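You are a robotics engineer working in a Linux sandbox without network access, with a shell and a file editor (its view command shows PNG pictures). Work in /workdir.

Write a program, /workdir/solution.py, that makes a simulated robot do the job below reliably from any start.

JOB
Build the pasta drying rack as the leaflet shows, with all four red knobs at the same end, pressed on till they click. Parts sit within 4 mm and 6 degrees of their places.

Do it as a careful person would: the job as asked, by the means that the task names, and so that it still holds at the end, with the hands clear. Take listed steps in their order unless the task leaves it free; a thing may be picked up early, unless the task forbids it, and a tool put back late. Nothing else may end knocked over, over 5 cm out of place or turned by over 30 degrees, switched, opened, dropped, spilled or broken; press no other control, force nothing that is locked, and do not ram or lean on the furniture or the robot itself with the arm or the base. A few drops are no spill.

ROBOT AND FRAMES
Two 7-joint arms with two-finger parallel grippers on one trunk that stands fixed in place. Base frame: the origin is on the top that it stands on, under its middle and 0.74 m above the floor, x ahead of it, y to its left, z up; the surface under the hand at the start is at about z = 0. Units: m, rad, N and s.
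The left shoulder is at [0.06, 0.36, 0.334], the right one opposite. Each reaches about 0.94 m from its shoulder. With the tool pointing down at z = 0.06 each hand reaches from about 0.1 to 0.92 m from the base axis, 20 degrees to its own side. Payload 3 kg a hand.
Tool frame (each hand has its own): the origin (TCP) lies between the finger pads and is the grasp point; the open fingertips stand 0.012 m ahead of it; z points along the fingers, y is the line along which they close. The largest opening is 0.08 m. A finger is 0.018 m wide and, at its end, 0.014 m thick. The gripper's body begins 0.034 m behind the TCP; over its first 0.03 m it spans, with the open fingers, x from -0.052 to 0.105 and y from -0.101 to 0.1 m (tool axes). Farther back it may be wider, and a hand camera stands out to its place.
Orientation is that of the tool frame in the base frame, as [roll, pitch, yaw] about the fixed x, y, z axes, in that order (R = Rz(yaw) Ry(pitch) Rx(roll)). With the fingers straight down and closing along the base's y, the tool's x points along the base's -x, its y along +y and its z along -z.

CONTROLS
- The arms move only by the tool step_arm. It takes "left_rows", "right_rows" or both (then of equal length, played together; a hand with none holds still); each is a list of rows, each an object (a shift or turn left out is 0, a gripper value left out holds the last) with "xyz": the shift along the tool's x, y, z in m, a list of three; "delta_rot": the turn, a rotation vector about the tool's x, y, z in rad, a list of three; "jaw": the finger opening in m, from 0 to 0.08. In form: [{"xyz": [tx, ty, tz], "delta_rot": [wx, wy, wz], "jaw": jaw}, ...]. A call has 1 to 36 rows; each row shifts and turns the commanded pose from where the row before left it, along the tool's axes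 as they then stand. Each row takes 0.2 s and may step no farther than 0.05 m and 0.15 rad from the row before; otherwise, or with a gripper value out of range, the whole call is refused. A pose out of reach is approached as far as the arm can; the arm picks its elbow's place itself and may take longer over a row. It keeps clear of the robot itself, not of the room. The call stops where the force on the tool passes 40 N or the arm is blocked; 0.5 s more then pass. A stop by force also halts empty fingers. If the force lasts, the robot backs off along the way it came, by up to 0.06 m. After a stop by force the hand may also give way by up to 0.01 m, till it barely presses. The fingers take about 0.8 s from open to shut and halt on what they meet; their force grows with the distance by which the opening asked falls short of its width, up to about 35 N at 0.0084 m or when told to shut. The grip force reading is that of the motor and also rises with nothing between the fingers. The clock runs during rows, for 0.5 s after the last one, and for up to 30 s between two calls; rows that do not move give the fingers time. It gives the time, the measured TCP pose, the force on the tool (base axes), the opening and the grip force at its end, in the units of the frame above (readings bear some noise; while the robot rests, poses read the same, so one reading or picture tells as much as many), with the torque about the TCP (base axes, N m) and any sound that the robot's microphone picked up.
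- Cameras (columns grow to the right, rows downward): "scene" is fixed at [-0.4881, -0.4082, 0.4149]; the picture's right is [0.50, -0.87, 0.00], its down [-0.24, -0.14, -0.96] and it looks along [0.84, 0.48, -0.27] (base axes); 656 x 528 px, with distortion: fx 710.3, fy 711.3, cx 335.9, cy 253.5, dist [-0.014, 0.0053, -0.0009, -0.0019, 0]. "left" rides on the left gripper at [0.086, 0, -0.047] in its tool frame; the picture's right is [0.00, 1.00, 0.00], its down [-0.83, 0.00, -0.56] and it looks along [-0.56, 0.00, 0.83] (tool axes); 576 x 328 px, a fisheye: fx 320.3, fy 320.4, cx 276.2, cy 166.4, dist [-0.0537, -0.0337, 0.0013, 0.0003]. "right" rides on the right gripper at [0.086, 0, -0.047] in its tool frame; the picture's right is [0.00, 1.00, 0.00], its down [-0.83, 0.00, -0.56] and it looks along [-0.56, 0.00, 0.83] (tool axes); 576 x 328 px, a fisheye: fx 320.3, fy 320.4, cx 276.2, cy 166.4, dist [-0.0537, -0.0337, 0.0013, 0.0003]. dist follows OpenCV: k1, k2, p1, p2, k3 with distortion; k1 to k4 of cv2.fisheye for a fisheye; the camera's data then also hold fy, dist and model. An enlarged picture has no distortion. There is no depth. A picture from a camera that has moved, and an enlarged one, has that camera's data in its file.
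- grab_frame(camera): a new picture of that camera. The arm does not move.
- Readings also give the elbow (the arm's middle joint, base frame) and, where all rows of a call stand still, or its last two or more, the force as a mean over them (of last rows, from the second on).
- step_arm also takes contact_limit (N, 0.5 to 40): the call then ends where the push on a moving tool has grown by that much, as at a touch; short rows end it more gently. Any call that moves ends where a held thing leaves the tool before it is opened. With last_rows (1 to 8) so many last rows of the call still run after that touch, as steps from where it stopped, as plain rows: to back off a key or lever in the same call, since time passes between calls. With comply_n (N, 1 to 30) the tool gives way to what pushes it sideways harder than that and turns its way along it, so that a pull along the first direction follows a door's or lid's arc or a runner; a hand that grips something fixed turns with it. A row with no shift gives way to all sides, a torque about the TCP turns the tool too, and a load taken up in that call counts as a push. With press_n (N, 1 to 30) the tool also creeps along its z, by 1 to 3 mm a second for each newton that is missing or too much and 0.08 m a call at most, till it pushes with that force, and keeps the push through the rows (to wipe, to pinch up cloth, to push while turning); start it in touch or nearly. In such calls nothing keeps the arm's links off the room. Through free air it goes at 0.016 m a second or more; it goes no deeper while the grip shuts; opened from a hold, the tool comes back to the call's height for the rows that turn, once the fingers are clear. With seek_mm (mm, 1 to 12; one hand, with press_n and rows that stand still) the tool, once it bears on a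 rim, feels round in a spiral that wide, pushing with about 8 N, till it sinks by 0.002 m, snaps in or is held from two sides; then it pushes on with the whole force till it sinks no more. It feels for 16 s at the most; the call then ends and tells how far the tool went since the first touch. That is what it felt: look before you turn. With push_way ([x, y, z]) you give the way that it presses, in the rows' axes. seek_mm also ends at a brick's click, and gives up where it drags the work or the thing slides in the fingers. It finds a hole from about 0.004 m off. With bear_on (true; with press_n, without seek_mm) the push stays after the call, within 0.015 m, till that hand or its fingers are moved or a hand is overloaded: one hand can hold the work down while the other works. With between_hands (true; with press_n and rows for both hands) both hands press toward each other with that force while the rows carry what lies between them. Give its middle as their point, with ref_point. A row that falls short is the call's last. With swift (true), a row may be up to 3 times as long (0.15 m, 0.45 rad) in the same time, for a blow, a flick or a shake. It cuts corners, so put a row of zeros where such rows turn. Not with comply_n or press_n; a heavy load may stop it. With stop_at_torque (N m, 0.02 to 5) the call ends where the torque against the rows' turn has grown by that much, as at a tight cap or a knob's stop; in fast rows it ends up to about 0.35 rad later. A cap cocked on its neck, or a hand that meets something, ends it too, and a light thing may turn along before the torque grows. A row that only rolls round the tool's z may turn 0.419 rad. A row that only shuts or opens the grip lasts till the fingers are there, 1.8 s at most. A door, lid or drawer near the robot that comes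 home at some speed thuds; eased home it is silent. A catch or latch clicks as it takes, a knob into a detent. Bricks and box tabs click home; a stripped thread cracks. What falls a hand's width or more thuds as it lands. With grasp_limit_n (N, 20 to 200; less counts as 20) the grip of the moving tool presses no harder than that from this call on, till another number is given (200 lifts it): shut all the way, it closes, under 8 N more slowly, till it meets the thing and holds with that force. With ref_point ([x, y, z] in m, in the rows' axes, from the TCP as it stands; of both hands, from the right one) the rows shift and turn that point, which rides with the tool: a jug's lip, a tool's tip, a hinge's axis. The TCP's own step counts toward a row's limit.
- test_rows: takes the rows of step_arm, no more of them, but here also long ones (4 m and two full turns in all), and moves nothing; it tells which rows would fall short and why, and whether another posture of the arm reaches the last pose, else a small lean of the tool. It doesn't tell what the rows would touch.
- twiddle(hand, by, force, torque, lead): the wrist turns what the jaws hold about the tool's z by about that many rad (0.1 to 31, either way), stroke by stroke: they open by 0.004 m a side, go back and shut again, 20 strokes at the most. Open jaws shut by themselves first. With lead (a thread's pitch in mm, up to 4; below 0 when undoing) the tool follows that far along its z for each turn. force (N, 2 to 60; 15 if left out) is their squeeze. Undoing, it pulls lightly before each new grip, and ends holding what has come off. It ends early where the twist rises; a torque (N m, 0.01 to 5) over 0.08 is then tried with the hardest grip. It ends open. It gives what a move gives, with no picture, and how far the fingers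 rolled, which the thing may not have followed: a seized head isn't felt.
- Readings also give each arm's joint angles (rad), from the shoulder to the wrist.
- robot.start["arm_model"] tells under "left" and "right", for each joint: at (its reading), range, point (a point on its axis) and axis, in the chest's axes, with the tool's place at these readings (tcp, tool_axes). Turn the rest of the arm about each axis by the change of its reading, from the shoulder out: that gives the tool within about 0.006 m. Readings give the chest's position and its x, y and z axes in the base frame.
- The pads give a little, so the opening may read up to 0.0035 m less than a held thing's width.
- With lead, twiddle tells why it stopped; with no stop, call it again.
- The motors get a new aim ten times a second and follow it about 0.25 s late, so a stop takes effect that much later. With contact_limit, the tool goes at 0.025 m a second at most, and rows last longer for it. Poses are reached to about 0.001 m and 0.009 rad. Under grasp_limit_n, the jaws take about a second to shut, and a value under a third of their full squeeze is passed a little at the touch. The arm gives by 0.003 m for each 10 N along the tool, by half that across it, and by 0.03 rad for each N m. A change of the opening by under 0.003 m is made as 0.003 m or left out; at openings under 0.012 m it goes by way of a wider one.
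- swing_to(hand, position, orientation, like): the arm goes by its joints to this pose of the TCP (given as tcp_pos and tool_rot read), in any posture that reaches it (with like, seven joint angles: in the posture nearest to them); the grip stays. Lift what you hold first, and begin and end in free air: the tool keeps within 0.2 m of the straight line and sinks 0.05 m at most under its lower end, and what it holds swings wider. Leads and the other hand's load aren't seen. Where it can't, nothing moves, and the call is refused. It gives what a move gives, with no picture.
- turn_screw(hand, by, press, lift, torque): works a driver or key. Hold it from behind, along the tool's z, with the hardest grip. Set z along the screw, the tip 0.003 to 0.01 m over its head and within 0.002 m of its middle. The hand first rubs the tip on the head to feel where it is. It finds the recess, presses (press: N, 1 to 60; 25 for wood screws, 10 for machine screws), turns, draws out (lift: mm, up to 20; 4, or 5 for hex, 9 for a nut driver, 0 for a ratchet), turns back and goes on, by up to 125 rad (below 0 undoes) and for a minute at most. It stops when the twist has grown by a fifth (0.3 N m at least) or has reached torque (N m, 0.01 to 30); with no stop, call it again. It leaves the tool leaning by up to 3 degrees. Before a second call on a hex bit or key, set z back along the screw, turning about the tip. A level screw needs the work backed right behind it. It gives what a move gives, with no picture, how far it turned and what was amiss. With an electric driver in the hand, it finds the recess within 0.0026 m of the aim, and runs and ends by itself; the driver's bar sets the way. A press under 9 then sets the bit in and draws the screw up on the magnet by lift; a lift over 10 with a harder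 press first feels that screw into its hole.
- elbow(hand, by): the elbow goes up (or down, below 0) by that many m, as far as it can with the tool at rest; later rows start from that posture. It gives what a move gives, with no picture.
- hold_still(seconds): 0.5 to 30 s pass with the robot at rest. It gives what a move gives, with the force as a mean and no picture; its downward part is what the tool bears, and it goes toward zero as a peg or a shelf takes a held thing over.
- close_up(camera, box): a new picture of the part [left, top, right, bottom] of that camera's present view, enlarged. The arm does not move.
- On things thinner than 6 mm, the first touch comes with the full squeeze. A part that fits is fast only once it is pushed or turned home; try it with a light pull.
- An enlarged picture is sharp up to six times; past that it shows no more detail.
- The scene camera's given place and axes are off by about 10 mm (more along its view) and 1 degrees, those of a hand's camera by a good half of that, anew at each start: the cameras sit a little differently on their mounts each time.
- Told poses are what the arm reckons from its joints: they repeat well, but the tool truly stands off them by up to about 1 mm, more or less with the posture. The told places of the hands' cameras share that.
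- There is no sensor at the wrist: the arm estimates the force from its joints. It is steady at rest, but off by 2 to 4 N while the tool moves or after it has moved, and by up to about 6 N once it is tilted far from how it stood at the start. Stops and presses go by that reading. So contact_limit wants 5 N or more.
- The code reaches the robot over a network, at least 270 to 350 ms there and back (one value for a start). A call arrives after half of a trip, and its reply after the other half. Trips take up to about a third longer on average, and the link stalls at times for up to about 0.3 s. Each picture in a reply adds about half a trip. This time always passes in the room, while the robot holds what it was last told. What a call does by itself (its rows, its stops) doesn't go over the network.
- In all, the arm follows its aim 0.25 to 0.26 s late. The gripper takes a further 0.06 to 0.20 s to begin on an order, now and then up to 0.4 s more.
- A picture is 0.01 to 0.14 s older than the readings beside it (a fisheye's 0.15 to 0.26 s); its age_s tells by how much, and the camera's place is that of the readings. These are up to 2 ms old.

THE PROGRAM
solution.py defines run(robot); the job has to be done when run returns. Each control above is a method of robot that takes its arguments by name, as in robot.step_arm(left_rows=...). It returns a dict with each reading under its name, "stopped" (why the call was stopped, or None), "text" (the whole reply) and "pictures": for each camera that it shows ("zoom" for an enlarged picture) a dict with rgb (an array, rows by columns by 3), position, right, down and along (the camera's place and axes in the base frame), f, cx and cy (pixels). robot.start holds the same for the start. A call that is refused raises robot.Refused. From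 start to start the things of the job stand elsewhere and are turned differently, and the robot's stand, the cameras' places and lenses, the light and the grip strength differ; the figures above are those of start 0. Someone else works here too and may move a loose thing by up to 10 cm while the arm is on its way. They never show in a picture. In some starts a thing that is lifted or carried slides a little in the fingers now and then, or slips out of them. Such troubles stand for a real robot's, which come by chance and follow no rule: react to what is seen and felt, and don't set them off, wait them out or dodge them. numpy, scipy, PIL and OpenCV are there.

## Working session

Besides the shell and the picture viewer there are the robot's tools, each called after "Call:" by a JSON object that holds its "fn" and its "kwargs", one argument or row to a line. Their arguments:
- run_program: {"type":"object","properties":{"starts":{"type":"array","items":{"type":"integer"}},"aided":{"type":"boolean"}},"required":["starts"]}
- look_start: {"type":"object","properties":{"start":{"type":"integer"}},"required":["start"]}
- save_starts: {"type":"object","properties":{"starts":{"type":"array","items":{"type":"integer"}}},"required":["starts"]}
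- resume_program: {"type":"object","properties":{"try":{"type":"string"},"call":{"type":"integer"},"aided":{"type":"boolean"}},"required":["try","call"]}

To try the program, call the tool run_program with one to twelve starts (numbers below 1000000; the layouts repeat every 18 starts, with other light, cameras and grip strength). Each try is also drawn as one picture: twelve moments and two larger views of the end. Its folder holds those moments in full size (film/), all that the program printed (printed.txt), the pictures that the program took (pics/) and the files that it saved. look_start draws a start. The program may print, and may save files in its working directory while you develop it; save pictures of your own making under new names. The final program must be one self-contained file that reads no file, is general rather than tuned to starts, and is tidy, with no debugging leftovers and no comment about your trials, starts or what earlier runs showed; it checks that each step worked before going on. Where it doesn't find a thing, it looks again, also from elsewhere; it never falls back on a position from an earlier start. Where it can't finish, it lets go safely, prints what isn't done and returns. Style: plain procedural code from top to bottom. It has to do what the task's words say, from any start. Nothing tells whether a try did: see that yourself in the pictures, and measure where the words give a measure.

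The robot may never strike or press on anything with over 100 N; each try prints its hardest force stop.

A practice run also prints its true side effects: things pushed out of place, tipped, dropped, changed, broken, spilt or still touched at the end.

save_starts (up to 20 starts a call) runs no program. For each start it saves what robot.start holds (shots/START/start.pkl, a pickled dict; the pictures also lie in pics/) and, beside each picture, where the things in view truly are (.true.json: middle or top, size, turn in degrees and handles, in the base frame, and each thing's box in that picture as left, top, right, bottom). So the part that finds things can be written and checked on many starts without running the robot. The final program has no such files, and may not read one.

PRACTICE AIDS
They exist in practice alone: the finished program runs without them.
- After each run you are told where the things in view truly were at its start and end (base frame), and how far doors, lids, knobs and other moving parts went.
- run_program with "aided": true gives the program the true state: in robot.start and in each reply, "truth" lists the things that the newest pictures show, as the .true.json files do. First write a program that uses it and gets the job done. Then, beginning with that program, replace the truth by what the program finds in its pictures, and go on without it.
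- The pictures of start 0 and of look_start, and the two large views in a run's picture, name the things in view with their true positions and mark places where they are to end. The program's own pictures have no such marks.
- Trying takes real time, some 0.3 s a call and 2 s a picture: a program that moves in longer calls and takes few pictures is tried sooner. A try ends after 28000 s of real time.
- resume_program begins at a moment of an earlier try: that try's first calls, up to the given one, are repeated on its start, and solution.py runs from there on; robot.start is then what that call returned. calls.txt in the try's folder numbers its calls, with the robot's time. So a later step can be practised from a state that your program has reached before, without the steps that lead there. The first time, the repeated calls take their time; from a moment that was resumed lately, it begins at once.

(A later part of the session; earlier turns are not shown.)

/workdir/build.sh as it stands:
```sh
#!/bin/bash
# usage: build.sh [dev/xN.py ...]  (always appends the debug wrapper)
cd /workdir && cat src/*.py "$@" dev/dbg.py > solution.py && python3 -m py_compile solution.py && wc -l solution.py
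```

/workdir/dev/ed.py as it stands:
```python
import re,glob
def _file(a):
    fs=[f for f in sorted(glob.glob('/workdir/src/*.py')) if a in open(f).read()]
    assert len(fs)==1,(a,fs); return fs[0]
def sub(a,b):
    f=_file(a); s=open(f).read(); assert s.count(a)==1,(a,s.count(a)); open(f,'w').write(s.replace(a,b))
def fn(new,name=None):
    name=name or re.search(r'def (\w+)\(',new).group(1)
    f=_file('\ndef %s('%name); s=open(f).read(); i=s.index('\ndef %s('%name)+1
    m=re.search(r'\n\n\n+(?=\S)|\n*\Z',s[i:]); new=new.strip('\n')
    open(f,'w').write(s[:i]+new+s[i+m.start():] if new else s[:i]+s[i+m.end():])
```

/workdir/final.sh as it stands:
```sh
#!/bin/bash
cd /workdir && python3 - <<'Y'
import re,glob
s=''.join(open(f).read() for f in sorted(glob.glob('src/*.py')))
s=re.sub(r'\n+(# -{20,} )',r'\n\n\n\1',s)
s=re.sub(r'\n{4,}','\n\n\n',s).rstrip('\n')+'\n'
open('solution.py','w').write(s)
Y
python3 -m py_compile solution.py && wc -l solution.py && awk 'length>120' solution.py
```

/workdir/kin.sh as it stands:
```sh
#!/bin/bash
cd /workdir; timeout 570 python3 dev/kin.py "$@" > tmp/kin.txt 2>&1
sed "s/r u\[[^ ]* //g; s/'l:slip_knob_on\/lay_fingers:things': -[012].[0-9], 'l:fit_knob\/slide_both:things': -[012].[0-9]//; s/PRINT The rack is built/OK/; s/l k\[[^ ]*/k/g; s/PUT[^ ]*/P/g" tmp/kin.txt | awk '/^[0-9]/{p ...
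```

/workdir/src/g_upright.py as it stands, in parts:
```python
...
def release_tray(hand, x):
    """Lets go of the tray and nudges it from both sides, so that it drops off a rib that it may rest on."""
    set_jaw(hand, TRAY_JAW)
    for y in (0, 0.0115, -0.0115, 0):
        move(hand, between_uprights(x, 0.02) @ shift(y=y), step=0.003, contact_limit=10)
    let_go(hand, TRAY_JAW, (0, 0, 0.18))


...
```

Call:
{"fn": "resume_program", "kwargs": {
  "try": "046_start194",
  "call": 130,
  "aided": true
}}

```text
start 194: the program ran to its end; ended at 374 s after 26 calls; force stops 0; side effects: none; picture: runs/051_start194/film.png
truly, at the start (base frame, m): pasta rack base middle [0.256, 0.154, 0.019], turned 14.0 degrees; flour tray middle [0.43, -0.068, 0.018], turned -90.0 degrees; rack upright middle [0.422, -0.2, 0.094], turned -72.0 degrees; rack upright middle [0.442, -0.262, 0.094], turned -72.0 degrees; drying rod middle [0.239, 0.398, 0.027], turned -170.0 degrees; drying rod middle [0.289, 0.406, 0.027], turned -170.0 degrees; drying rod middle [0.339, 0.415, 0.027], turned -170.0 degrees; drying rod middle [0.387, 0.423, 0.027], turned 10.0 degrees; rod knob middle [0.297, -0.088, 0.021], turned 18.0 degrees; rod knob middle [0.315, -0.145, 0.021], turned 18.0 degrees; rod knob middle [0.354, -0.07, 0.021], turned 18.0 degrees; rod knob middle [0.372, -0.127, 0.021], turned 18.0 degrees; pasta rack leaflet middle [0.585, 0.349, 0.133], turned -91.0 degrees; rod board middle [0.313, 0.411, 0.014], turned -80.0 degrees; upright board middle [0.408, -0.157, 0.015], turned -72.0 degrees
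truly, at the end (base frame, m): pasta rack base middle [0.37, 0.135, 0.019], turned 95.0 degrees; flour tray middle [0.371, 0.135, 0.04], turned -85.0 degrees; rack upright middle [0.363, 0.224, 0.094], turned 95.0 degrees; rack upright middle [0.378, 0.045, 0.094], turned 95.0 degrees; drying rod middle [0.239, 0.398, 0.027], turned -170.0 degrees; drying rod middle [0.289, 0.406, 0.027], turned -170.0 degrees; drying rod middle [0.339, 0.415, 0.027], turned -170.0 degrees; drying rod middle [0.387, 0.423, 0.027], turned 10.0 degrees; rod knob middle [0.297, -0.088, 0.021], turned 18.0 degrees; rod knob middle [0.315, -0.145, 0.021], turned 18.0 degrees; rod knob middle [0.354, -0.07, 0.021], turned 18.0 degrees; rod knob middle [0.372, -0.127, 0.021], turned 18.0 degrees; pasta rack leaflet middle [0.585, 0.349, 0.133], turned -91.0 degrees; rod board middle [0.313, 0.411, 0.014], turned -80.0 degrees; upright board middle [0.408, -0.157, 0.015], turned -72.0 degrees
```

```bash
cd /workdir && ./t 051_start194 "> fit_tray" 18 170
```

```text
== 051_start194
#138 316.5s > fit_tray []
 inspect 1 b[369.5,134.2,31.9]0.92 u[-90.3,0.7]0.83 u[89.5,0.5]0.92
 locate tray [0,1] T[368.7,135.1,32.5][0.2,0.2,-85.1] d [0.1 -0.2 0.3 1.7 0.9 1. ] q 0.73
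 #147 336.9s swing_to r F[-1.4 -0.3 -0.7] M[0.07,-0.13,-0.08] p[367.5,161.0,224.3] w68.0
 #148 343.7s step_arm r F[-0.8 0.6 0.7] M[-0.12,0.05,0.03] p[367.7,160.5,75.0] w68.0
 #149 345.9s step_arm r F[-1.3 -0.1 -0.5] M[0.0,-0.05,0.07] p[368.0,160.7,55.3] w68.0
 #150 346.9s step_arm r F[-1.2 0. -0.5] M[0.0,-0.06,0.06] p[367.9,160.7,55.3] w68.0
 #151 348.1s step_arm r F[-1.4 0. -0.7] M[0.0,-0.09,0.04] p[368.0,160.7,52.6] w68.0
 #152 349.8s step_arm r F[-1.2 -0.7 -0.9] M[0.12,-0.02,-0.01] p[355.4,159.8,51.8] w68.0
 #153 352.2s step_arm r F[-2.7 -0.1 -0.6] M[-0.06,-0.04,-0.03] p[378.5,161.4,51.6] w68.2
 #154 353.8s step_arm r F[-0.4 0.1 0.2] M[-0.02,0.06,-0.1] p[367.4,160.9,52.3] w68.0
 #155 354.8s step_arm r F[-0.3 0.2 0.2] M[-0.02,0.05,-0.1] p[367.4,161.0,52.3] w68.0
 #156 358.6s step_arm r F[-0.3 0.5 0. ] M[-0.12,0.01,-0.2] p[367.4,160.5,232.0] w68.0
 inspect 3 b[369.5,134.1,31.9]0.90 u[-90.4,0.8]0.84 u[89.5,0.4]0.92
 locate tray [2,3] T[370.3,134.6,32.7][0.7,0.0,-85.4] d [0. 0. 0.1 5.1 -0. -0.2] q 0.94
Traceback (most recent call last):
 File "solution.py",line 1876,in run
```

```bash
cd /workdir && python3 - <<'X'
import sys; sys.path.insert(0,'dev')
from ed import *
sub("(0, 0.0115, -0.0115, 0)","(0, 0.012, -0.012, 0)")
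X
./kin.sh 3 13 15 12 | cut -c1-60,250-; ./build.sh
```

```text
3: 102s 599 calls base [370.  40. -90.] {'r:fit_tray/release r[12,29,-174] r r[0,0,0][-10,0,0] P l r[0,0,0] k P K k    SHORT left 4.9    SHORT left 4.7 P K k P K k P K OK.
13: 104s 604 calls base [370.  -0. -90.] {'r:fit_tray/releas
15: 89s 558 calls base [370.  60. -90.] {'r:fit_tray/release] P l r[0,-15,0] K k P K k P K k P K OK.
12: 79s 539 calls base [390.  90. -85.] {'r:fit_tray/release K k P K k P K OK.
1870 solution.py
```

Call:
{"fn": "run_program", "kwargs": {
  "starts": [196,197,198,199,200,201,202,203,204,205,206,207],
  "aided": true
}}

```text
start 196: the program ran to its end; ended at 1684 s after 753 calls; force stops 0; side effects: none; picture: runs/052_start196/film.png
truly, at the start (base frame, m): pasta rack base middle [0.228, -0.006, 0.019], turned -1.0 degrees; flour tray middle [0.445, -0.198, 0.018], turned -15.0 degrees; rack upright middle [0.387, -0.362, 0.094], turned -84.0 degrees; rack upright middle [0.394, -0.427, 0.094], turned -84.0 degrees; drying rod middle [0.251, 0.367, 0.027], turned 153.0 degrees; drying rod middle [0.296, 0.344, 0.027], turned 153.0 degrees; drying rod middle [0.341, 0.322, 0.027], turned 153.0 degrees; drying rod middle [0.385, 0.299, 0.027], turned -27.0 degrees; rod knob middle [0.288, -0.227, 0.021], turned 6.0 degrees; rod knob middle [0.294, -0.286, 0.021], turned 6.0 degrees; rod knob middle [0.347, -0.22, 0.021], turned 6.0 degrees; rod knob middle [0.354, -0.28, 0.021], turned 6.0 degrees; pasta rack leaflet middle [0.602, 0.263, 0.133], turned -92.0 degrees; upright board middle [0.383, -0.317, 0.015], turned -84.0 degrees; gingham napkin middle [0.326, -0.618, 0.021], its own corners [[0.291, -0.567, 0.0], [0.237, -0.638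, 0.0], [0.436, -0.716, 0.0], [0.397, -0.549, 0.0]], 32% lying open
truly, at the end (base frame, m): pasta rack base middle [0.37, 0.005, 0.019], turned -90.0 degrees; flour tray middle [0.371, 0.004, 0.04], turned 90.0 degrees; rack upright middle [0.369, -0.084, 0.094], turned 90.0 degrees; rack upright middle [0.37, 0.095, 0.094], turned 90.0 degrees; drying rod middle [0.436, 0.008, 0.159], turned 180.0 degrees; drying rod middle [0.391, 0.008, 0.159], turned 180.0 degrees; drying rod middle [0.347, 0.006, 0.159], turned 180.0 degrees; drying rod middle [0.303, 0.008, 0.159], turned 180.0 degrees; rod knob middle [0.391, -0.101, 0.159], turned 180.0 degrees; rod knob middle [0.436, -0.102, 0.159], turned 0.0 degrees; rod knob middle [0.302, -0.101, 0.159], turned 0.0 degrees; rod knob middle [0.346, -0.103, 0.159], turned 180.0 degrees; gingham napkin middle [0.326, -0.618, 0.021], its own corners [[0.291, -0.567, 0.0], [0.237, -0.638, 0.0], [0.436, -0.716, 0.0], [0.397, -0.549, 0.0]], 32% lying open; upright board middle [0.383, -0.317, 0.015], turned -84.0 degrees; rod board middle [0.317, 0.334, 0.014], turned -117.0 degrees; pasta rack leaflet middle [0.602, 0.263, 0.133], turned -92.0 degrees
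The rack is built.

start 197: the program ran to its end; ended at 1707 s after 760 calls; force stops 0; side effects: none; picture: runs/052_start197/film.png
truly, at the start (base frame, m): pasta rack base middle [0.215, 0.112, 0.019], turned 165.0 degrees; flour tray middle [0.411, -0.115, 0.018], turned -107.0 degrees; rack upright middle [0.302, -0.258, 0.094], turned -94.0 degrees; drying rod middle [0.221, 0.39, 0.027], turned -179.0 degrees; drying rod middle [0.272, 0.391, 0.027], turned -179.0 degrees; drying rod middle [0.322, 0.392, 0.027], turned -179.0 degrees; drying rod middle [0.372, 0.393, 0.027], turned 1.0 degrees; rod knob middle [0.226, -0.108, 0.021], turned -4.0 degrees; rod knob middle [0.222, -0.168, 0.021], turned -4.0 degrees; rod knob middle [0.286, -0.112, 0.021], turned -4.0 degrees; rod knob middle [0.282, -0.171, 0.021], turned -4.0 degrees; pasta rack leaflet middle [0.544, 0.343, 0.133], turned -95.0 degrees; rod board middle [0.297, 0.391, 0.014], turned -89.0 degrees; upright board middle [0.304, -0.213, 0.015], turned -94.0 degrees
truly, at the end (base frame, m): pasta rack base middle [0.351, 0.096, 0.019], turned 90.0 degrees; flour tray middle [0.352, 0.096, 0.04], turned -90.0 degrees; rack upright middle [0.35, 0.186, 0.094], turned -90.0 degrees; rack upright middle [0.351, 0.006, 0.094], turned -90.0 degrees; drying rod middle [0.417, 0.099, 0.159], turned -179.0 degrees; drying rod middle [0.372, 0.098, 0.159], turned -179.0 degrees; drying rod middle [0.329, 0.098, 0.159], turned -179.0 degrees; drying rod middle [0.284, 0.098, 0.159], turned -179.0 degrees; rod knob middle [0.33, -0.011, 0.159], turned -179.0 degrees; rod knob middle [0.418, -0.011, 0.159], turned 1.0 degrees; rod knob middle [0.285, -0.011, 0.159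], turned 1.0 degrees; rod knob middle [0.374, -0.011, 0.159], turned 1.0 degrees; pasta rack leaflet middle [0.544, 0.343, 0.133], turned -95.0 degrees; gingham napkin middle [0.326, -0.518, 0.021], its own corners [[0.291, -0.467, 0.0], [0.237, -0.538, 0.0], [0.437, -0.616, 0.0], [0.397, -0.449, 0.0]], 32% lying open; rod board middle [0.296, 0.391, 0.014], turned -89.0 degrees
The rack is built.

start 198: the program ran to its end; ended at 1653 s after 747 calls; force stops 0; side effects: none; picture: runs/052_start198/film.png
truly, at the start (base frame, m): pasta rack base middle [0.238, 0.144, 0.019], turned 61.0 degrees; flour tray middle [0.372, -0.082, 0.018], turned 171.0 degrees; rack upright middle [0.278, -0.21, 0.094], turned -90.0 degrees; rack upright middle [0.278, -0.275, 0.094], turned -90.0 degrees; drying rod middle [0.196, 0.512, 0.027], turned -178.0 degrees; drying rod middle [0.246, 0.514, 0.027], turned -178.0 degrees; drying rod middle [0.297, 0.515, 0.027], turned -178.0 degrees; drying rod middle [0.346, 0.517, 0.027], turned 2.0 degrees; rod knob middle [0.193, -0.065, 0.021], turned 0.0 degrees; rod knob middle [0.193, -0.125, 0.021], turned 0.0 degrees; rod knob middle [0.253, -0.065, 0.021], turned 0.0 degrees; rod knob middle [0.253, -0.125, 0.021], turned 0.0 degrees; pasta rack leaflet middle [0.547, 0.341, 0.133], turned -95.0 degrees; rod board middle [0.271, 0.514, 0.014], turned -88.0 degrees
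truly, at the end (base frame, m): pasta rack base middle [0.35, 0.13, 0.019], turned 90.0 degrees; flour tray middle [0.351, 0.13, 0.04], turned 90.0 degrees; rack upright middle [0.351, 0.22, 0.094], turned 90.0 degrees; rack upright middle [0.35, 0.04, 0.094], turned 90.0 degrees; drying rod middle [0.416, 0.131, 0.159], turned 180.0 degrees; drying rod middle [0.372, 0.132, 0.159], turned 180.0 degrees; drying rod middle [0.328, 0.132, 0.159], turned 180.0 degrees; drying rod middle [0.284, 0.132, 0.159], turned 180.0 degrees; rod knob middle [0.327, 0.023, 0.159], turned 0.0 degrees; rod knob middle [0.416, 0.022, 0.159], turned 0.0 degrees; rod knob middle [0.283, 0.023, 0.159], turned 0.0 degrees; rod knob middle [0.371, 0.022, 0.159], turned 0.0 degrees; pasta rack leaflet middle [0.547, 0.341, 0.133], turned -95.0 degrees; gingham napkin middle [0.276, -0.468, 0.021], its own corners [[0.241, -0.417, 0.0], [0.187, -0.488, 0.0], [0.387, -0.566, 0.0], [0.347, -0.399, 0.0]], 32% lying open; rod board middle [0.272, 0.514, 0.014], turned -88.0 degrees
The rack is built.

start 199: the program ran to its end; ended at 1559 s after 732 calls; force stops 0; side effects: none; picture: runs/052_start199/film.png
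truly, at the start (base frame, m): pasta rack base middle [0.352, 0.095, 0.019], turned -175.0 degrees; flour tray middle [0.425, -0.042, 0.018], turned 167.0 degrees; rack upright middle [0.389, -0.209, 0.094], turned -73.0 degrees; rack upright middle [0.407, -0.272, 0.094], turned -73.0 degrees; drying rod middle [0.237, 0.499, 0.027], turned 157.0 degrees; drying rod middle [0.284, 0.479, 0.027], turned 157.0 degrees; drying rod middle [0.33, 0.46, 0.027], turned 157.0 degrees; drying rod middle [0.376, 0.44, 0.027], turned -23.0 degrees; rod knob middle [0.266, -0.094, 0.021], turned 16.0 degrees; rod knob middle [0.283, -0.152, 0.021], turned 16.0 degrees; rod knob middle [0.323, -0.077, 0.021], turned 16.0 degrees; rod knob middle [0.34, -0.135, 0.021], turned 16.0 degrees; pasta rack leaflet middle [0.596, 0.356, 0.133], turned -90.0 degrees; rod board middle [0.307, 0.47, 0.014], turned -113.0 degrees; upright board middle [0.376, -0.166, 0.015], turned -73.0 degrees
truly, at the end (base frame, m): pasta rack base middle [0.372, 0.15, 0.019], turned -90.0 degrees; flour tray middle [0.373, 0.149, 0.04], turned -90.0 degrees; rack upright middle [0.372, 0.24, 0.094], turned 90.0 degrees; rack upright middle [0.372, 0.059, 0.094], turned 90.0 degrees; drying rod middle [0.438, 0.151, 0.159], turned -180.0 degrees; drying rod middle [0.394, 0.151, 0.159], turned -180.0 degrees; drying rod middle [0.35, 0.151, 0.159], turned 180.0 degrees; drying rod middle [0.306, 0.151, 0.159], turned -180.0 degrees; rod knob middle [0.394, 0.042, 0.159], turned 0.0 degrees; rod knob middle [0.438, 0.042, 0.159], turned 0.0 degrees; rod knob middle [0.307, 0.042, 0.159], turned 0.0 degrees; rod knob middle [0.35, 0.042, 0.159], turned 0.0 degrees; gingham napkin middle [0.326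, -0.468, 0.021], its own corners [[0.291, -0.417, 0.0], [0.237, -0.488, 0.0], [0.437, -0.566, 0.0], [0.397, -0.399, 0.0]], 32% lying open; pasta rack leaflet middle [0.596, 0.356, 0.133], turned -90.0 degrees; rod board middle [0.308, 0.469, 0.014], turned -113.0 degrees
The rack is built.

start 200: the program ran to its end; ended at 1788 s after 796 calls; force stops 0; side effects: none; picture: runs/052_start200/film.png
truly, at the start (base frame, m): pasta rack base middle [0.237, -0.005, 0.019], turned 51.0 degrees; flour tray middle [0.393, -0.261, 0.018], turned -95.0 degrees; rack upright middle [0.315, -0.362, 0.094], turned -95.0 degrees; rack upright middle [0.31, -0.427, 0.094], turned -95.0 degrees; drying rod middle [0.242, 0.364, 0.027], turned 168.0 degrees; drying rod middle [0.291, 0.354, 0.027], turned 168.0 degrees; drying rod middle [0.34, 0.343, 0.027], turned 168.0 degrees; drying rod middle [0.389, 0.332, 0.027], turned -12.0 degrees; rod knob middle [0.242, -0.211, 0.021], turned -5.0 degrees; rod knob middle [0.237, -0.271, 0.021], turned -5.0 degrees; rod knob middle [0.301, -0.216, 0.021], turned -5.0 degrees; rod knob middle [0.297, -0.276, 0.021], turned -5.0 degrees; pasta rack leaflet middle [0.582, 0.263, 0.133], turned -88.0 degrees; upright board middle [0.318, -0.318, 0.015], turned -95.0 degrees
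truly, at the end (base frame, m): pasta rack base middle [0.37, 0.036, 0.019], turned 90.0 degrees; flour tray middle [0.372, 0.036, 0.04], turned -90.0 degrees; rack upright middle [0.371, -0.053, 0.094], turned -90.0 degrees; rack upright middle [0.37, 0.125, 0.094], turned -90.0 degrees; drying rod middle [0.437, 0.037, 0.159], turned -179.0 degrees; drying rod middle [0.392, 0.037, 0.159], turned -180.0 degrees; drying rod middle [0.348, 0.036, 0.159], turned -180.0 degrees; drying rod middle [0.304, 0.036, 0.159], turned -180.0 degrees; rod knob middle [0.393, -0.072, 0.159], turned 0.0 degrees; rod knob middle [0.438, -0.072, 0.159], turned 1.0 degrees; rod knob middle [0.305, -0.073, 0.159], turned 0.0 degrees; rod knob middle [0.349, -0.073, 0.159], turned 1.0 degrees; gingham napkin middle [0.326, -0.618, 0.021], its own corners [[0.291, -0.567, 0.0], [0.237, -0.638, 0.0], [0.436, -0.716, 0.0], [0.397, -0.549, 0.0]], 32% lying open; rod board middle [0.315, 0.348, 0.014], turned -102.0 degrees; upright board middle [0.32, -0.318, 0.015], turned -95.0 degrees; pasta rack leaflet middle [0.582, 0.263, 0.133], turned -88.0 degrees
Setback: the tray has been moved.
The rack is built.

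start 201: the program ran to its end; ended at 1861 s after 838 calls; force stops 0; side effects: none; picture: runs/052_start201/film.png
truly, at the start (base frame, m): pasta rack base middle [0.229, -0.007, 0.019], turned -105.0 degrees; flour tray middle [0.403, -0.28, 0.018], turned 160.0 degrees; rack upright middle [0.304, -0.363, 0.094], turned -89.0 degrees; rack upright middle [0.305, -0.428, 0.094], turned -89.0 degrees; drying rod middle [0.257, 0.328, 0.027], turned -173.0 degrees; drying rod middle [0.307, 0.334, 0.027], turned -173.0 degrees; drying rod middle [0.357, 0.341, 0.027], turned -173.0 degrees; drying rod middle [0.406, 0.347, 0.027], turned 7.0 degrees; rod knob middle [0.216, -0.22, 0.021], turned 1.0 degrees; rod knob middle [0.217, -0.28, 0.021], turned 1.0 degrees; rod knob middle [0.276, -0.218, 0.021], turned 1.0 degrees; rod knob middle [0.277, -0.278, 0.021], turned 1.0 degrees; pasta rack leaflet middle [0.606, 0.233, 0.133], turned -89.0 degrees; upright board middle [0.303, -0.318, 0.015], turned -89.0 degrees; gingham napkin middle [0.326, -0.618, 0.021], its own corners [[0.291, -0.567, 0.0], [0.237, -0.638, 0.0], [0.437, -0.716, 0.0], [0.397, -0.549, 0.0]], 32% lying open
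truly, at the end (base frame, m): pasta rack base middle [0.37, 0.036, 0.019], turned -90.0 degrees; flour tray middle [0.371, 0.035, 0.04], turned 90.0 degrees; rack upright middle [0.37, -0.054, 0.094], turned 90.0 degrees; rack upright middle [0.369, 0.126, 0.094], turned 90.0 degrees; drying rod middle [0.437, 0.038, 0.159], turned 0.0 degrees; drying rod middle [0.392, 0.037, 0.159], turned -180.0 degrees; drying rod middle [0.348, 0.037, 0.159], turned -180.0 degrees; drying rod middle [0.304, 0.037, 0.159], turned -179.0 degrees; rod knob middle [0.392, -0.072, 0.159], turned 0.0 degrees; rod knob middle [0.437, -0.072, 0.159], turned 0.0 degrees; rod knob middle [0.305, -0.072, 0.159], turned 1.0 degrees; rod knob middle [0.348, -0.072, 0.159], turned -180.0 degrees; gingham napkin middle [0.326, -0.618, 0.021], its own corners [[0.291, -0.567, 0.0], [0.237, -0.638, 0.0], [0.437, -0.716, 0.0], [0.397, -0.549, 0.0]], 32% lying open; rod board middle [0.332, 0.338, 0.014], turned -83.0 degrees; upright board middle [0.303, -0.318, 0.015], turned -89.0 degrees; pasta rack leaflet middle [0.606, 0.233, 0.133], turned -89.0 degrees
Setback: the knob has been moved.
The rack is built.

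start 202: the program ran to its end; ended at 1521 s after 709 calls; force stops 0; side effects: none; picture: runs/052_start202/film.png
truly, at the start (base frame, m): pasta rack base middle [0.256, 0.103, 0.019], turned 174.0 degrees; flour tray middle [0.424, -0.093, 0.018], turned -141.0 degrees; rack upright middle [0.342, -0.242, 0.094], turned -86.0 degrees; rack upright middle [0.347, -0.307, 0.094], turned -86.0 degrees; drying rod middle [0.229, 0.418, 0.027], turned -178.0 degrees; drying rod middle [0.28, 0.419, 0.027], turned -178.0 degrees; drying rod middle [0.33, 0.42, 0.027], turned -178.0 degrees; drying rod middle [0.38, 0.422, 0.027], turned 1.0 degrees; rod knob middle [0.246, -0.104, 0.021], turned 4.0 degrees; rod knob middle [0.251, -0.163, 0.021], turned 4.0 degrees; rod knob middle [0.306, -0.099, 0.021], turned 4.0 degrees; rod knob middle [0.311, -0.159, 0.021], turned 4.0 degrees; pasta rack leaflet middle [0.543, 0.317, 0.133], turned -90.0 degrees; upright board middle [0.339, -0.197, 0.015], turned -86.0 degrees
truly, at the end (base frame, m): pasta rack base middle [0.35, 0.11, 0.019], turned 90.0 degrees; flour tray middle [0.351, 0.11, 0.04], turned 90.0 degrees; rack upright middle [0.349, 0.2, 0.094], turned 91.0 degrees; rack upright middle [0.35, 0.02, 0.094], turned 90.0 degrees; drying rod middle [0.416, 0.112, 0.159], turned -180.0 degrees; drying rod middle [0.372, 0.113, 0.159], turned -180.0 degrees; drying rod middle [0.328, 0.113, 0.159], turned -180.0 degrees; drying rod middle [0.284, 0.111, 0.159], turned -180.0 degrees; rod knob middle [0.372, 0.004, 0.159], turned 0.0 degrees; rod knob middle [0.416, 0.003, 0.159], turned 0.0 degrees; rod knob middle [0.284, 0.002, 0.159], turned 1.0 degrees; rod knob middle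 [0.329, 0.004, 0.159], turned 0.0 degrees; gingham napkin middle [0.326, -0.518, 0.021], its own corners [[0.291, -0.467, 0.0], [0.237, -0.538, 0.0], [0.437, -0.616, 0.0], [0.397, -0.449, 0.0]], 32% lying open; pasta rack leaflet middle [0.543, 0.317, 0.133], turned -90.0 degrees; rod board middle [0.305, 0.42, 0.014], turned -89.0 degrees
Setback: the upright missed its slot.
Setback: the upright is not where it was.
The rack is built.

start 203: the program ran to its end; ended at 1494 s after 706 calls; force stops 0; side effects: none; picture: runs/052_start203/film.png
truly, at the start (base frame, m): pasta rack base middle [0.337, 0.195, 0.019], turned -99.0 degrees; flour tray middle [0.442, -0.021, 0.018], turned -126.0 degrees; rack upright middle [0.328, -0.16, 0.094], turned -90.0 degrees; rack upright middle [0.328, -0.225, 0.094], turned -90.0 degrees; drying rod middle [0.245, 0.563, 0.027], turned 174.0 degrees; drying rod middle [0.295, 0.557, 0.027], turned 174.0 degrees; drying rod middle [0.346, 0.552, 0.027], turned 174.0 degrees; drying rod middle [0.395, 0.547, 0.027], turned -6.0 degrees; rod knob middle [0.243, -0.015, 0.021], turned 0.0 degrees; rod knob middle [0.243, -0.075, 0.021], turned 0.0 degrees; rod knob middle [0.303, -0.015, 0.021], turned 0.0 degrees; rod knob middle [0.303, -0.075, 0.021], turned 0.0 degrees; pasta rack leaflet middle [0.596, 0.498, 0.133], turned -85.0 degrees; rod board middle [0.32, 0.555, 0.014], turned -96.0 degrees
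truly, at the end (base frame, m): pasta rack base middle [0.37, 0.195, 0.019], turned -90.0 degrees; flour tray middle [0.372, 0.194, 0.04], turned -90.0 degrees; rack upright middle [0.37, 0.285, 0.094], turned 90.0 degrees; rack upright middle [0.37, 0.104, 0.094], turned 90.0 degrees; drying rod middle [0.436, 0.197, 0.159], turned -180.0 degrees; drying rod middle [0.392, 0.197, 0.159], turned -180.0 degrees; drying rod middle [0.349, 0.197, 0.159], turned -180.0 degrees; drying rod middle [0.304, 0.197, 0.159], turned -180.0 degrees; rod knob middle [0.349, 0.088, 0.159], turned 0.0 degrees; rod knob middle [0.437, 0.088, 0.159], turned 0.0 degrees; rod knob middle [0.305, 0.088, 0.159], turned 0.0 degrees; rod knob middle [0.393, 0.088, 0.159], turned 0.0 degrees; gingham napkin middle [0.326, -0.418, 0.021], its own corners [[0.291, -0.367, 0.0], [0.237, -0.438, 0.0], [0.437, -0.516, 0.0], [0.397, -0.349, 0.0]], 32% lying open; pasta rack leaflet middle [0.596, 0.498, 0.133], turned -85.0 degrees; rod board middle [0.319, 0.555, 0.014], turned -96.0 degrees
Setback: the base has been moved.
The rack is built.

start 204: the program ran to its end; ended at 1518 s after 700 calls; force stops 0; side effects: none; picture: runs/052_start204/film.png
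truly, at the start (base frame, m): pasta rack base middle [0.243, 0.104, 0.019], turned 42.0 degrees; flour tray middle [0.418, -0.16, 0.018], turned -132.0 degrees; rack upright middle [0.354, -0.252, 0.094], turned -78.0 degrees; rack upright middle [0.367, -0.316, 0.094], turned -78.0 degrees; drying rod middle [0.227, 0.412, 0.027], turned -168.0 degrees; drying rod middle [0.276, 0.423, 0.027], turned -168.0 degrees; drying rod middle [0.326, 0.433, 0.027], turned -168.0 degrees; drying rod middle [0.374, 0.444, 0.027], turned 12.0 degrees; rod knob middle [0.241, -0.127, 0.021], turned 12.0 degrees; rod knob middle [0.253, -0.186, 0.021], turned 12.0 degrees; rod knob middle [0.3, -0.115, 0.021], turned 12.0 degrees; rod knob middle [0.312, -0.174, 0.021], turned 12.0 degrees; pasta rack leaflet middle [0.579, 0.34, 0.133], turned -86.0 degrees; rod board middle [0.301, 0.428, 0.014], turned -78.0 degrees; upright board middle [0.345, -0.208, 0.015], turned -78.0 degrees
truly, at the end (base frame, m): pasta rack base middle [0.369, 0.115, 0.019], turned 90.0 degrees; flour tray middle [0.37, 0.117, 0.04], turned -90.0 degrees; rack upright middle [0.369, 0.205, 0.094], turned 90.0 degrees; rack upright middle [0.369, 0.026, 0.094], turned 91.0 degrees; drying rod middle [0.435, 0.116, 0.159], turned 180.0 degrees; drying rod middle [0.391, 0.116, 0.159], turned -180.0 degrees; drying rod middle [0.347, 0.116, 0.159], turned -180.0 degrees; drying rod middle [0.303, 0.116, 0.159], turned -180.0 degrees; rod knob middle [0.391, 0.007, 0.159], turned 0.0 degrees; rod knob middle [0.435, 0.007, 0.159], turned 0.0 degrees; rod knob middle [0.303, 0.007, 0.159], turned 0.0 degrees; rod knob middle [0.348, 0.007, 0.159], turned 0.0 degrees; gingham napkin middle [0.326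, -0.518, 0.021], its own corners [[0.291, -0.467, 0.0], [0.237, -0.538, 0.0], [0.437, -0.616, 0.0], [0.397, -0.449, 0.0]], 32% lying open; pasta rack leaflet middle [0.579, 0.34, 0.133], turned -86.0 degrees; rod board middle [0.301, 0.428, 0.014], turned -78.0 degrees
The rack is built.

start 205: the program ran to its end; ended at 1454 s after 682 calls; force stops 0; side effects: none; picture: runs/052_start205/film.png
truly, at the start (base frame, m): pasta rack base middle [0.258, 0.034, 0.019], turned 0.0 degrees; flour tray middle [0.434, -0.143, 0.018], turned 45.0 degrees; rack upright middle [0.321, -0.25, 0.094], turned -93.0 degrees; rack upright middle [0.318, -0.315, 0.094], turned -93.0 degrees; drying rod middle [0.242, 0.335, 0.027], turned -178.0 degrees; drying rod middle [0.292, 0.337, 0.027], turned -178.0 degrees; drying rod middle [0.343, 0.339, 0.027], turned -178.0 degrees; drying rod middle [0.392, 0.34, 0.027], turned 2.0 degrees; rod knob middle [0.243, -0.101, 0.021], turned -3.0 degrees; rod knob middle [0.24, -0.16, 0.021], turned -3.0 degrees; rod knob middle [0.303, -0.104, 0.021], turned -3.0 degrees; rod knob middle [0.3, -0.163, 0.021], turned -3.0 degrees; pasta rack leaflet middle [0.567, 0.323, 0.133], turned -84.0 degrees; upright board middle [0.323, -0.205, 0.015], turned -93.0 degrees; rod board middle [0.317, 0.338, 0.014], turned -88.0 degrees; gingham napkin middle [0.326, -0.518, 0.021], its own corners [[0.291, -0.467, 0.0], [0.237, -0.538, 0.0], [0.437, -0.616, 0.0], [0.397, -0.449, 0.0]], 32% lying open
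truly, at the end (base frame, m): pasta rack base middle [0.41, 0.07, 0.019], turned -85.0 degrees; flour tray middle [0.411, 0.07, 0.04], turned 95.0 degrees; rack upright middle [0.401, 0.159, 0.094], turned -85.0 degrees; rack upright middle [0.418, -0.019, 0.094], turned -84.0 degrees; drying rod middle [0.475, 0.078, 0.159], turned -175.0 degrees; drying rod middle [0.431, 0.075, 0.159], turned -175.0 degrees; drying rod middle [0.387, 0.069, 0.159], turned -175.0 degrees; drying rod middle [0.343, 0.066, 0.159], turned -175.0 degrees; rod knob middle [0.398, -0.04, 0.159], turned 6.0 degrees; rod knob middle [0.485, -0.031, 0.159], turned 5.0 degrees; rod knob middle [0.353, -0.042, 0.159], turned 5.0 degrees; rod knob middle [0.441, -0.034, 0.159], turned 5.0 degrees; gingham napkin middle [0.326, -0.518, 0.021], its own corners [[0.291, -0.467, 0.0], [0.237, -0.538, 0.0], [0.437, -0.616, 0.0], [0.397, -0.449, 0.0]], 32% lying open; pasta rack leaflet middle [0.567, 0.323, 0.133], turned -84.0 degrees; rod board middle [0.317, 0.338, 0.014], turned -88.0 degrees
The rack is built.

start 206: the program ran to its end; ended at 1576 s after 723 calls; force stops 0; side effects: none; picture: runs/052_start206/film.png
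truly, at the start (base frame, m): pasta rack base middle [0.291, 0.128, 0.019], turned 93.0 degrees; flour tray middle [0.43, -0.101, 0.018], turned -125.0 degrees; rack upright middle [0.328, -0.21, 0.094], turned -90.0 degrees; rack upright middle [0.328, -0.275, 0.094], turned -90.0 degrees; drying rod middle [0.24, 0.502, 0.027], turned 175.0 degrees; drying rod middle [0.29, 0.497, 0.027], turned 175.0 degrees; drying rod middle [0.341, 0.492, 0.027], turned 175.0 degrees; drying rod middle [0.39, 0.488, 0.027], turned -5.0 degrees; rod knob middle [0.243, -0.065, 0.021], turned 0.0 degrees; rod knob middle [0.243, -0.125, 0.021], turned 0.0 degrees; rod knob middle [0.303, -0.065, 0.021], turned 0.0 degrees; rod knob middle [0.303, -0.125, 0.021], turned 0.0 degrees; pasta rack leaflet middle [0.581, 0.361, 0.133], turned -82.0 degrees; rod board middle [0.315, 0.495, 0.014], turned -95.0 degrees; upright board middle [0.328, -0.165, 0.015], turned -90.0 degrees
truly, at the end (base frame, m): pasta rack base middle [0.371, 0.136, 0.019], turned 90.0 degrees; flour tray middle [0.372, 0.136, 0.04], turned -90.0 degrees; rack upright middle [0.37, 0.225, 0.094], turned 90.0 degrees; rack upright middle [0.371, 0.046, 0.094], turned 91.0 degrees; drying rod middle [0.436, 0.138, 0.159], turned -180.0 degrees; drying rod middle [0.393, 0.137, 0.159], turned -180.0 degrees; drying rod middle [0.348, 0.139, 0.159], turned -180.0 degrees; drying rod middle [0.304, 0.137, 0.159], turned -180.0 degrees; rod knob middle [0.349, 0.029, 0.159], turned 1.0 degrees; rod knob middle [0.437, 0.029, 0.159], turned 0.0 degrees; rod knob middle [0.305, 0.027, 0.159], turned 0.0 degrees; rod knob middle [0.393, 0.028, 0.159], turned 0.0 degrees; gingham napkin middle [0.326, -0.468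, 0.021], its own corners [[0.291, -0.417, 0.0], [0.237, -0.488, 0.0], [0.437, -0.566, 0.0], [0.397, -0.399, 0.0]], 32% lying open; pasta rack leaflet middle [0.581, 0.361, 0.133], turned -82.0 degrees; rod board middle [0.316, 0.494, 0.014], turned -95.0 degrees
Setback: the tray has been moved.
The rack is built.

start 207: the program ran to its end; ended at 1415 s after 668 calls; force stops 0; side effects: none; picture: runs/052_start207/film.png
truly, at the start (base frame, m): pasta rack base middle [0.191, 0.157, 0.019], turned -166.0 degrees; flour tray middle [0.404, -0.115, 0.018], turned 83.0 degrees; rack upright middle [0.332, -0.206, 0.094], turned -107.0 degrees; rack upright middle [0.314, -0.268, 0.094], turned -107.0 degrees; drying rod middle [0.251, 0.443, 0.027], turned 170.0 degrees; drying rod middle [0.301, 0.434, 0.027], turned 170.0 degrees; drying rod middle [0.351, 0.426, 0.027], turned 170.0 degrees; drying rod middle [0.4, 0.417, 0.027], turned -10.0 degrees; rod knob middle [0.292, -0.043, 0.021], turned -17.0 degrees; rod knob middle [0.275, -0.1, 0.021], turned -17.0 degrees; rod knob middle [0.35, -0.06, 0.021], turned -17.0 degrees; rod knob middle [0.333, -0.117, 0.021], turned -17.0 degrees; pasta rack leaflet middle [0.574, 0.363, 0.133], turned -91.0 degrees; rod board middle [0.325, 0.43, 0.014], turned -100.0 degrees; upright board middle [0.345, -0.163, 0.015], turned -107.0 degrees
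truly, at the end (base frame, m): pasta rack base middle [0.369, 0.133, 0.019], turned 90.0 degrees; flour tray middle [0.37, 0.133, 0.04], turned 90.0 degrees; rack upright middle [0.369, 0.224, 0.094], turned -90.0 degrees; rack upright middle [0.369, 0.043, 0.094], turned -90.0 degrees; drying rod middle [0.435, 0.135, 0.159], turned -180.0 degrees; drying rod middle [0.39, 0.136, 0.159], turned -180.0 degrees; drying rod middle [0.347, 0.136, 0.159], turned 180.0 degrees; drying rod middle [0.302, 0.135, 0.159], turned -180.0 degrees; rod knob middle [0.347, 0.026, 0.159], turned 0.0 degrees; rod knob middle [0.436, 0.026, 0.159], turned 1.0 degrees; rod knob middle [0.302, 0.026, 0.159], turned 0.0 degrees; rod knob middle [0.391, 0.027, 0.159], turned 0.0 degrees; gingham napkin middle [0.326, -0.468, 0.021], its own corners [[0.291, -0.417, 0.0], [0.237, -0.488, 0.0], [0.437, -0.566, 0.0], [0.397, -0.399, 0.0]], 32% lying open; pasta rack leaflet middle [0.574, 0.363, 0.133], turned -91.0 degrees; rod board middle [0.326, 0.43, 0.014], turned -100.0 degrees
The rack is built.
```

```bash
cd /workdir && ./final.sh && wc solution.py && grep -n "open(\|pickle\|truth\|trace\|debug" solution.py | head
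```

```text
1768 solution.py
 1768 10991 85542 solution.py
```

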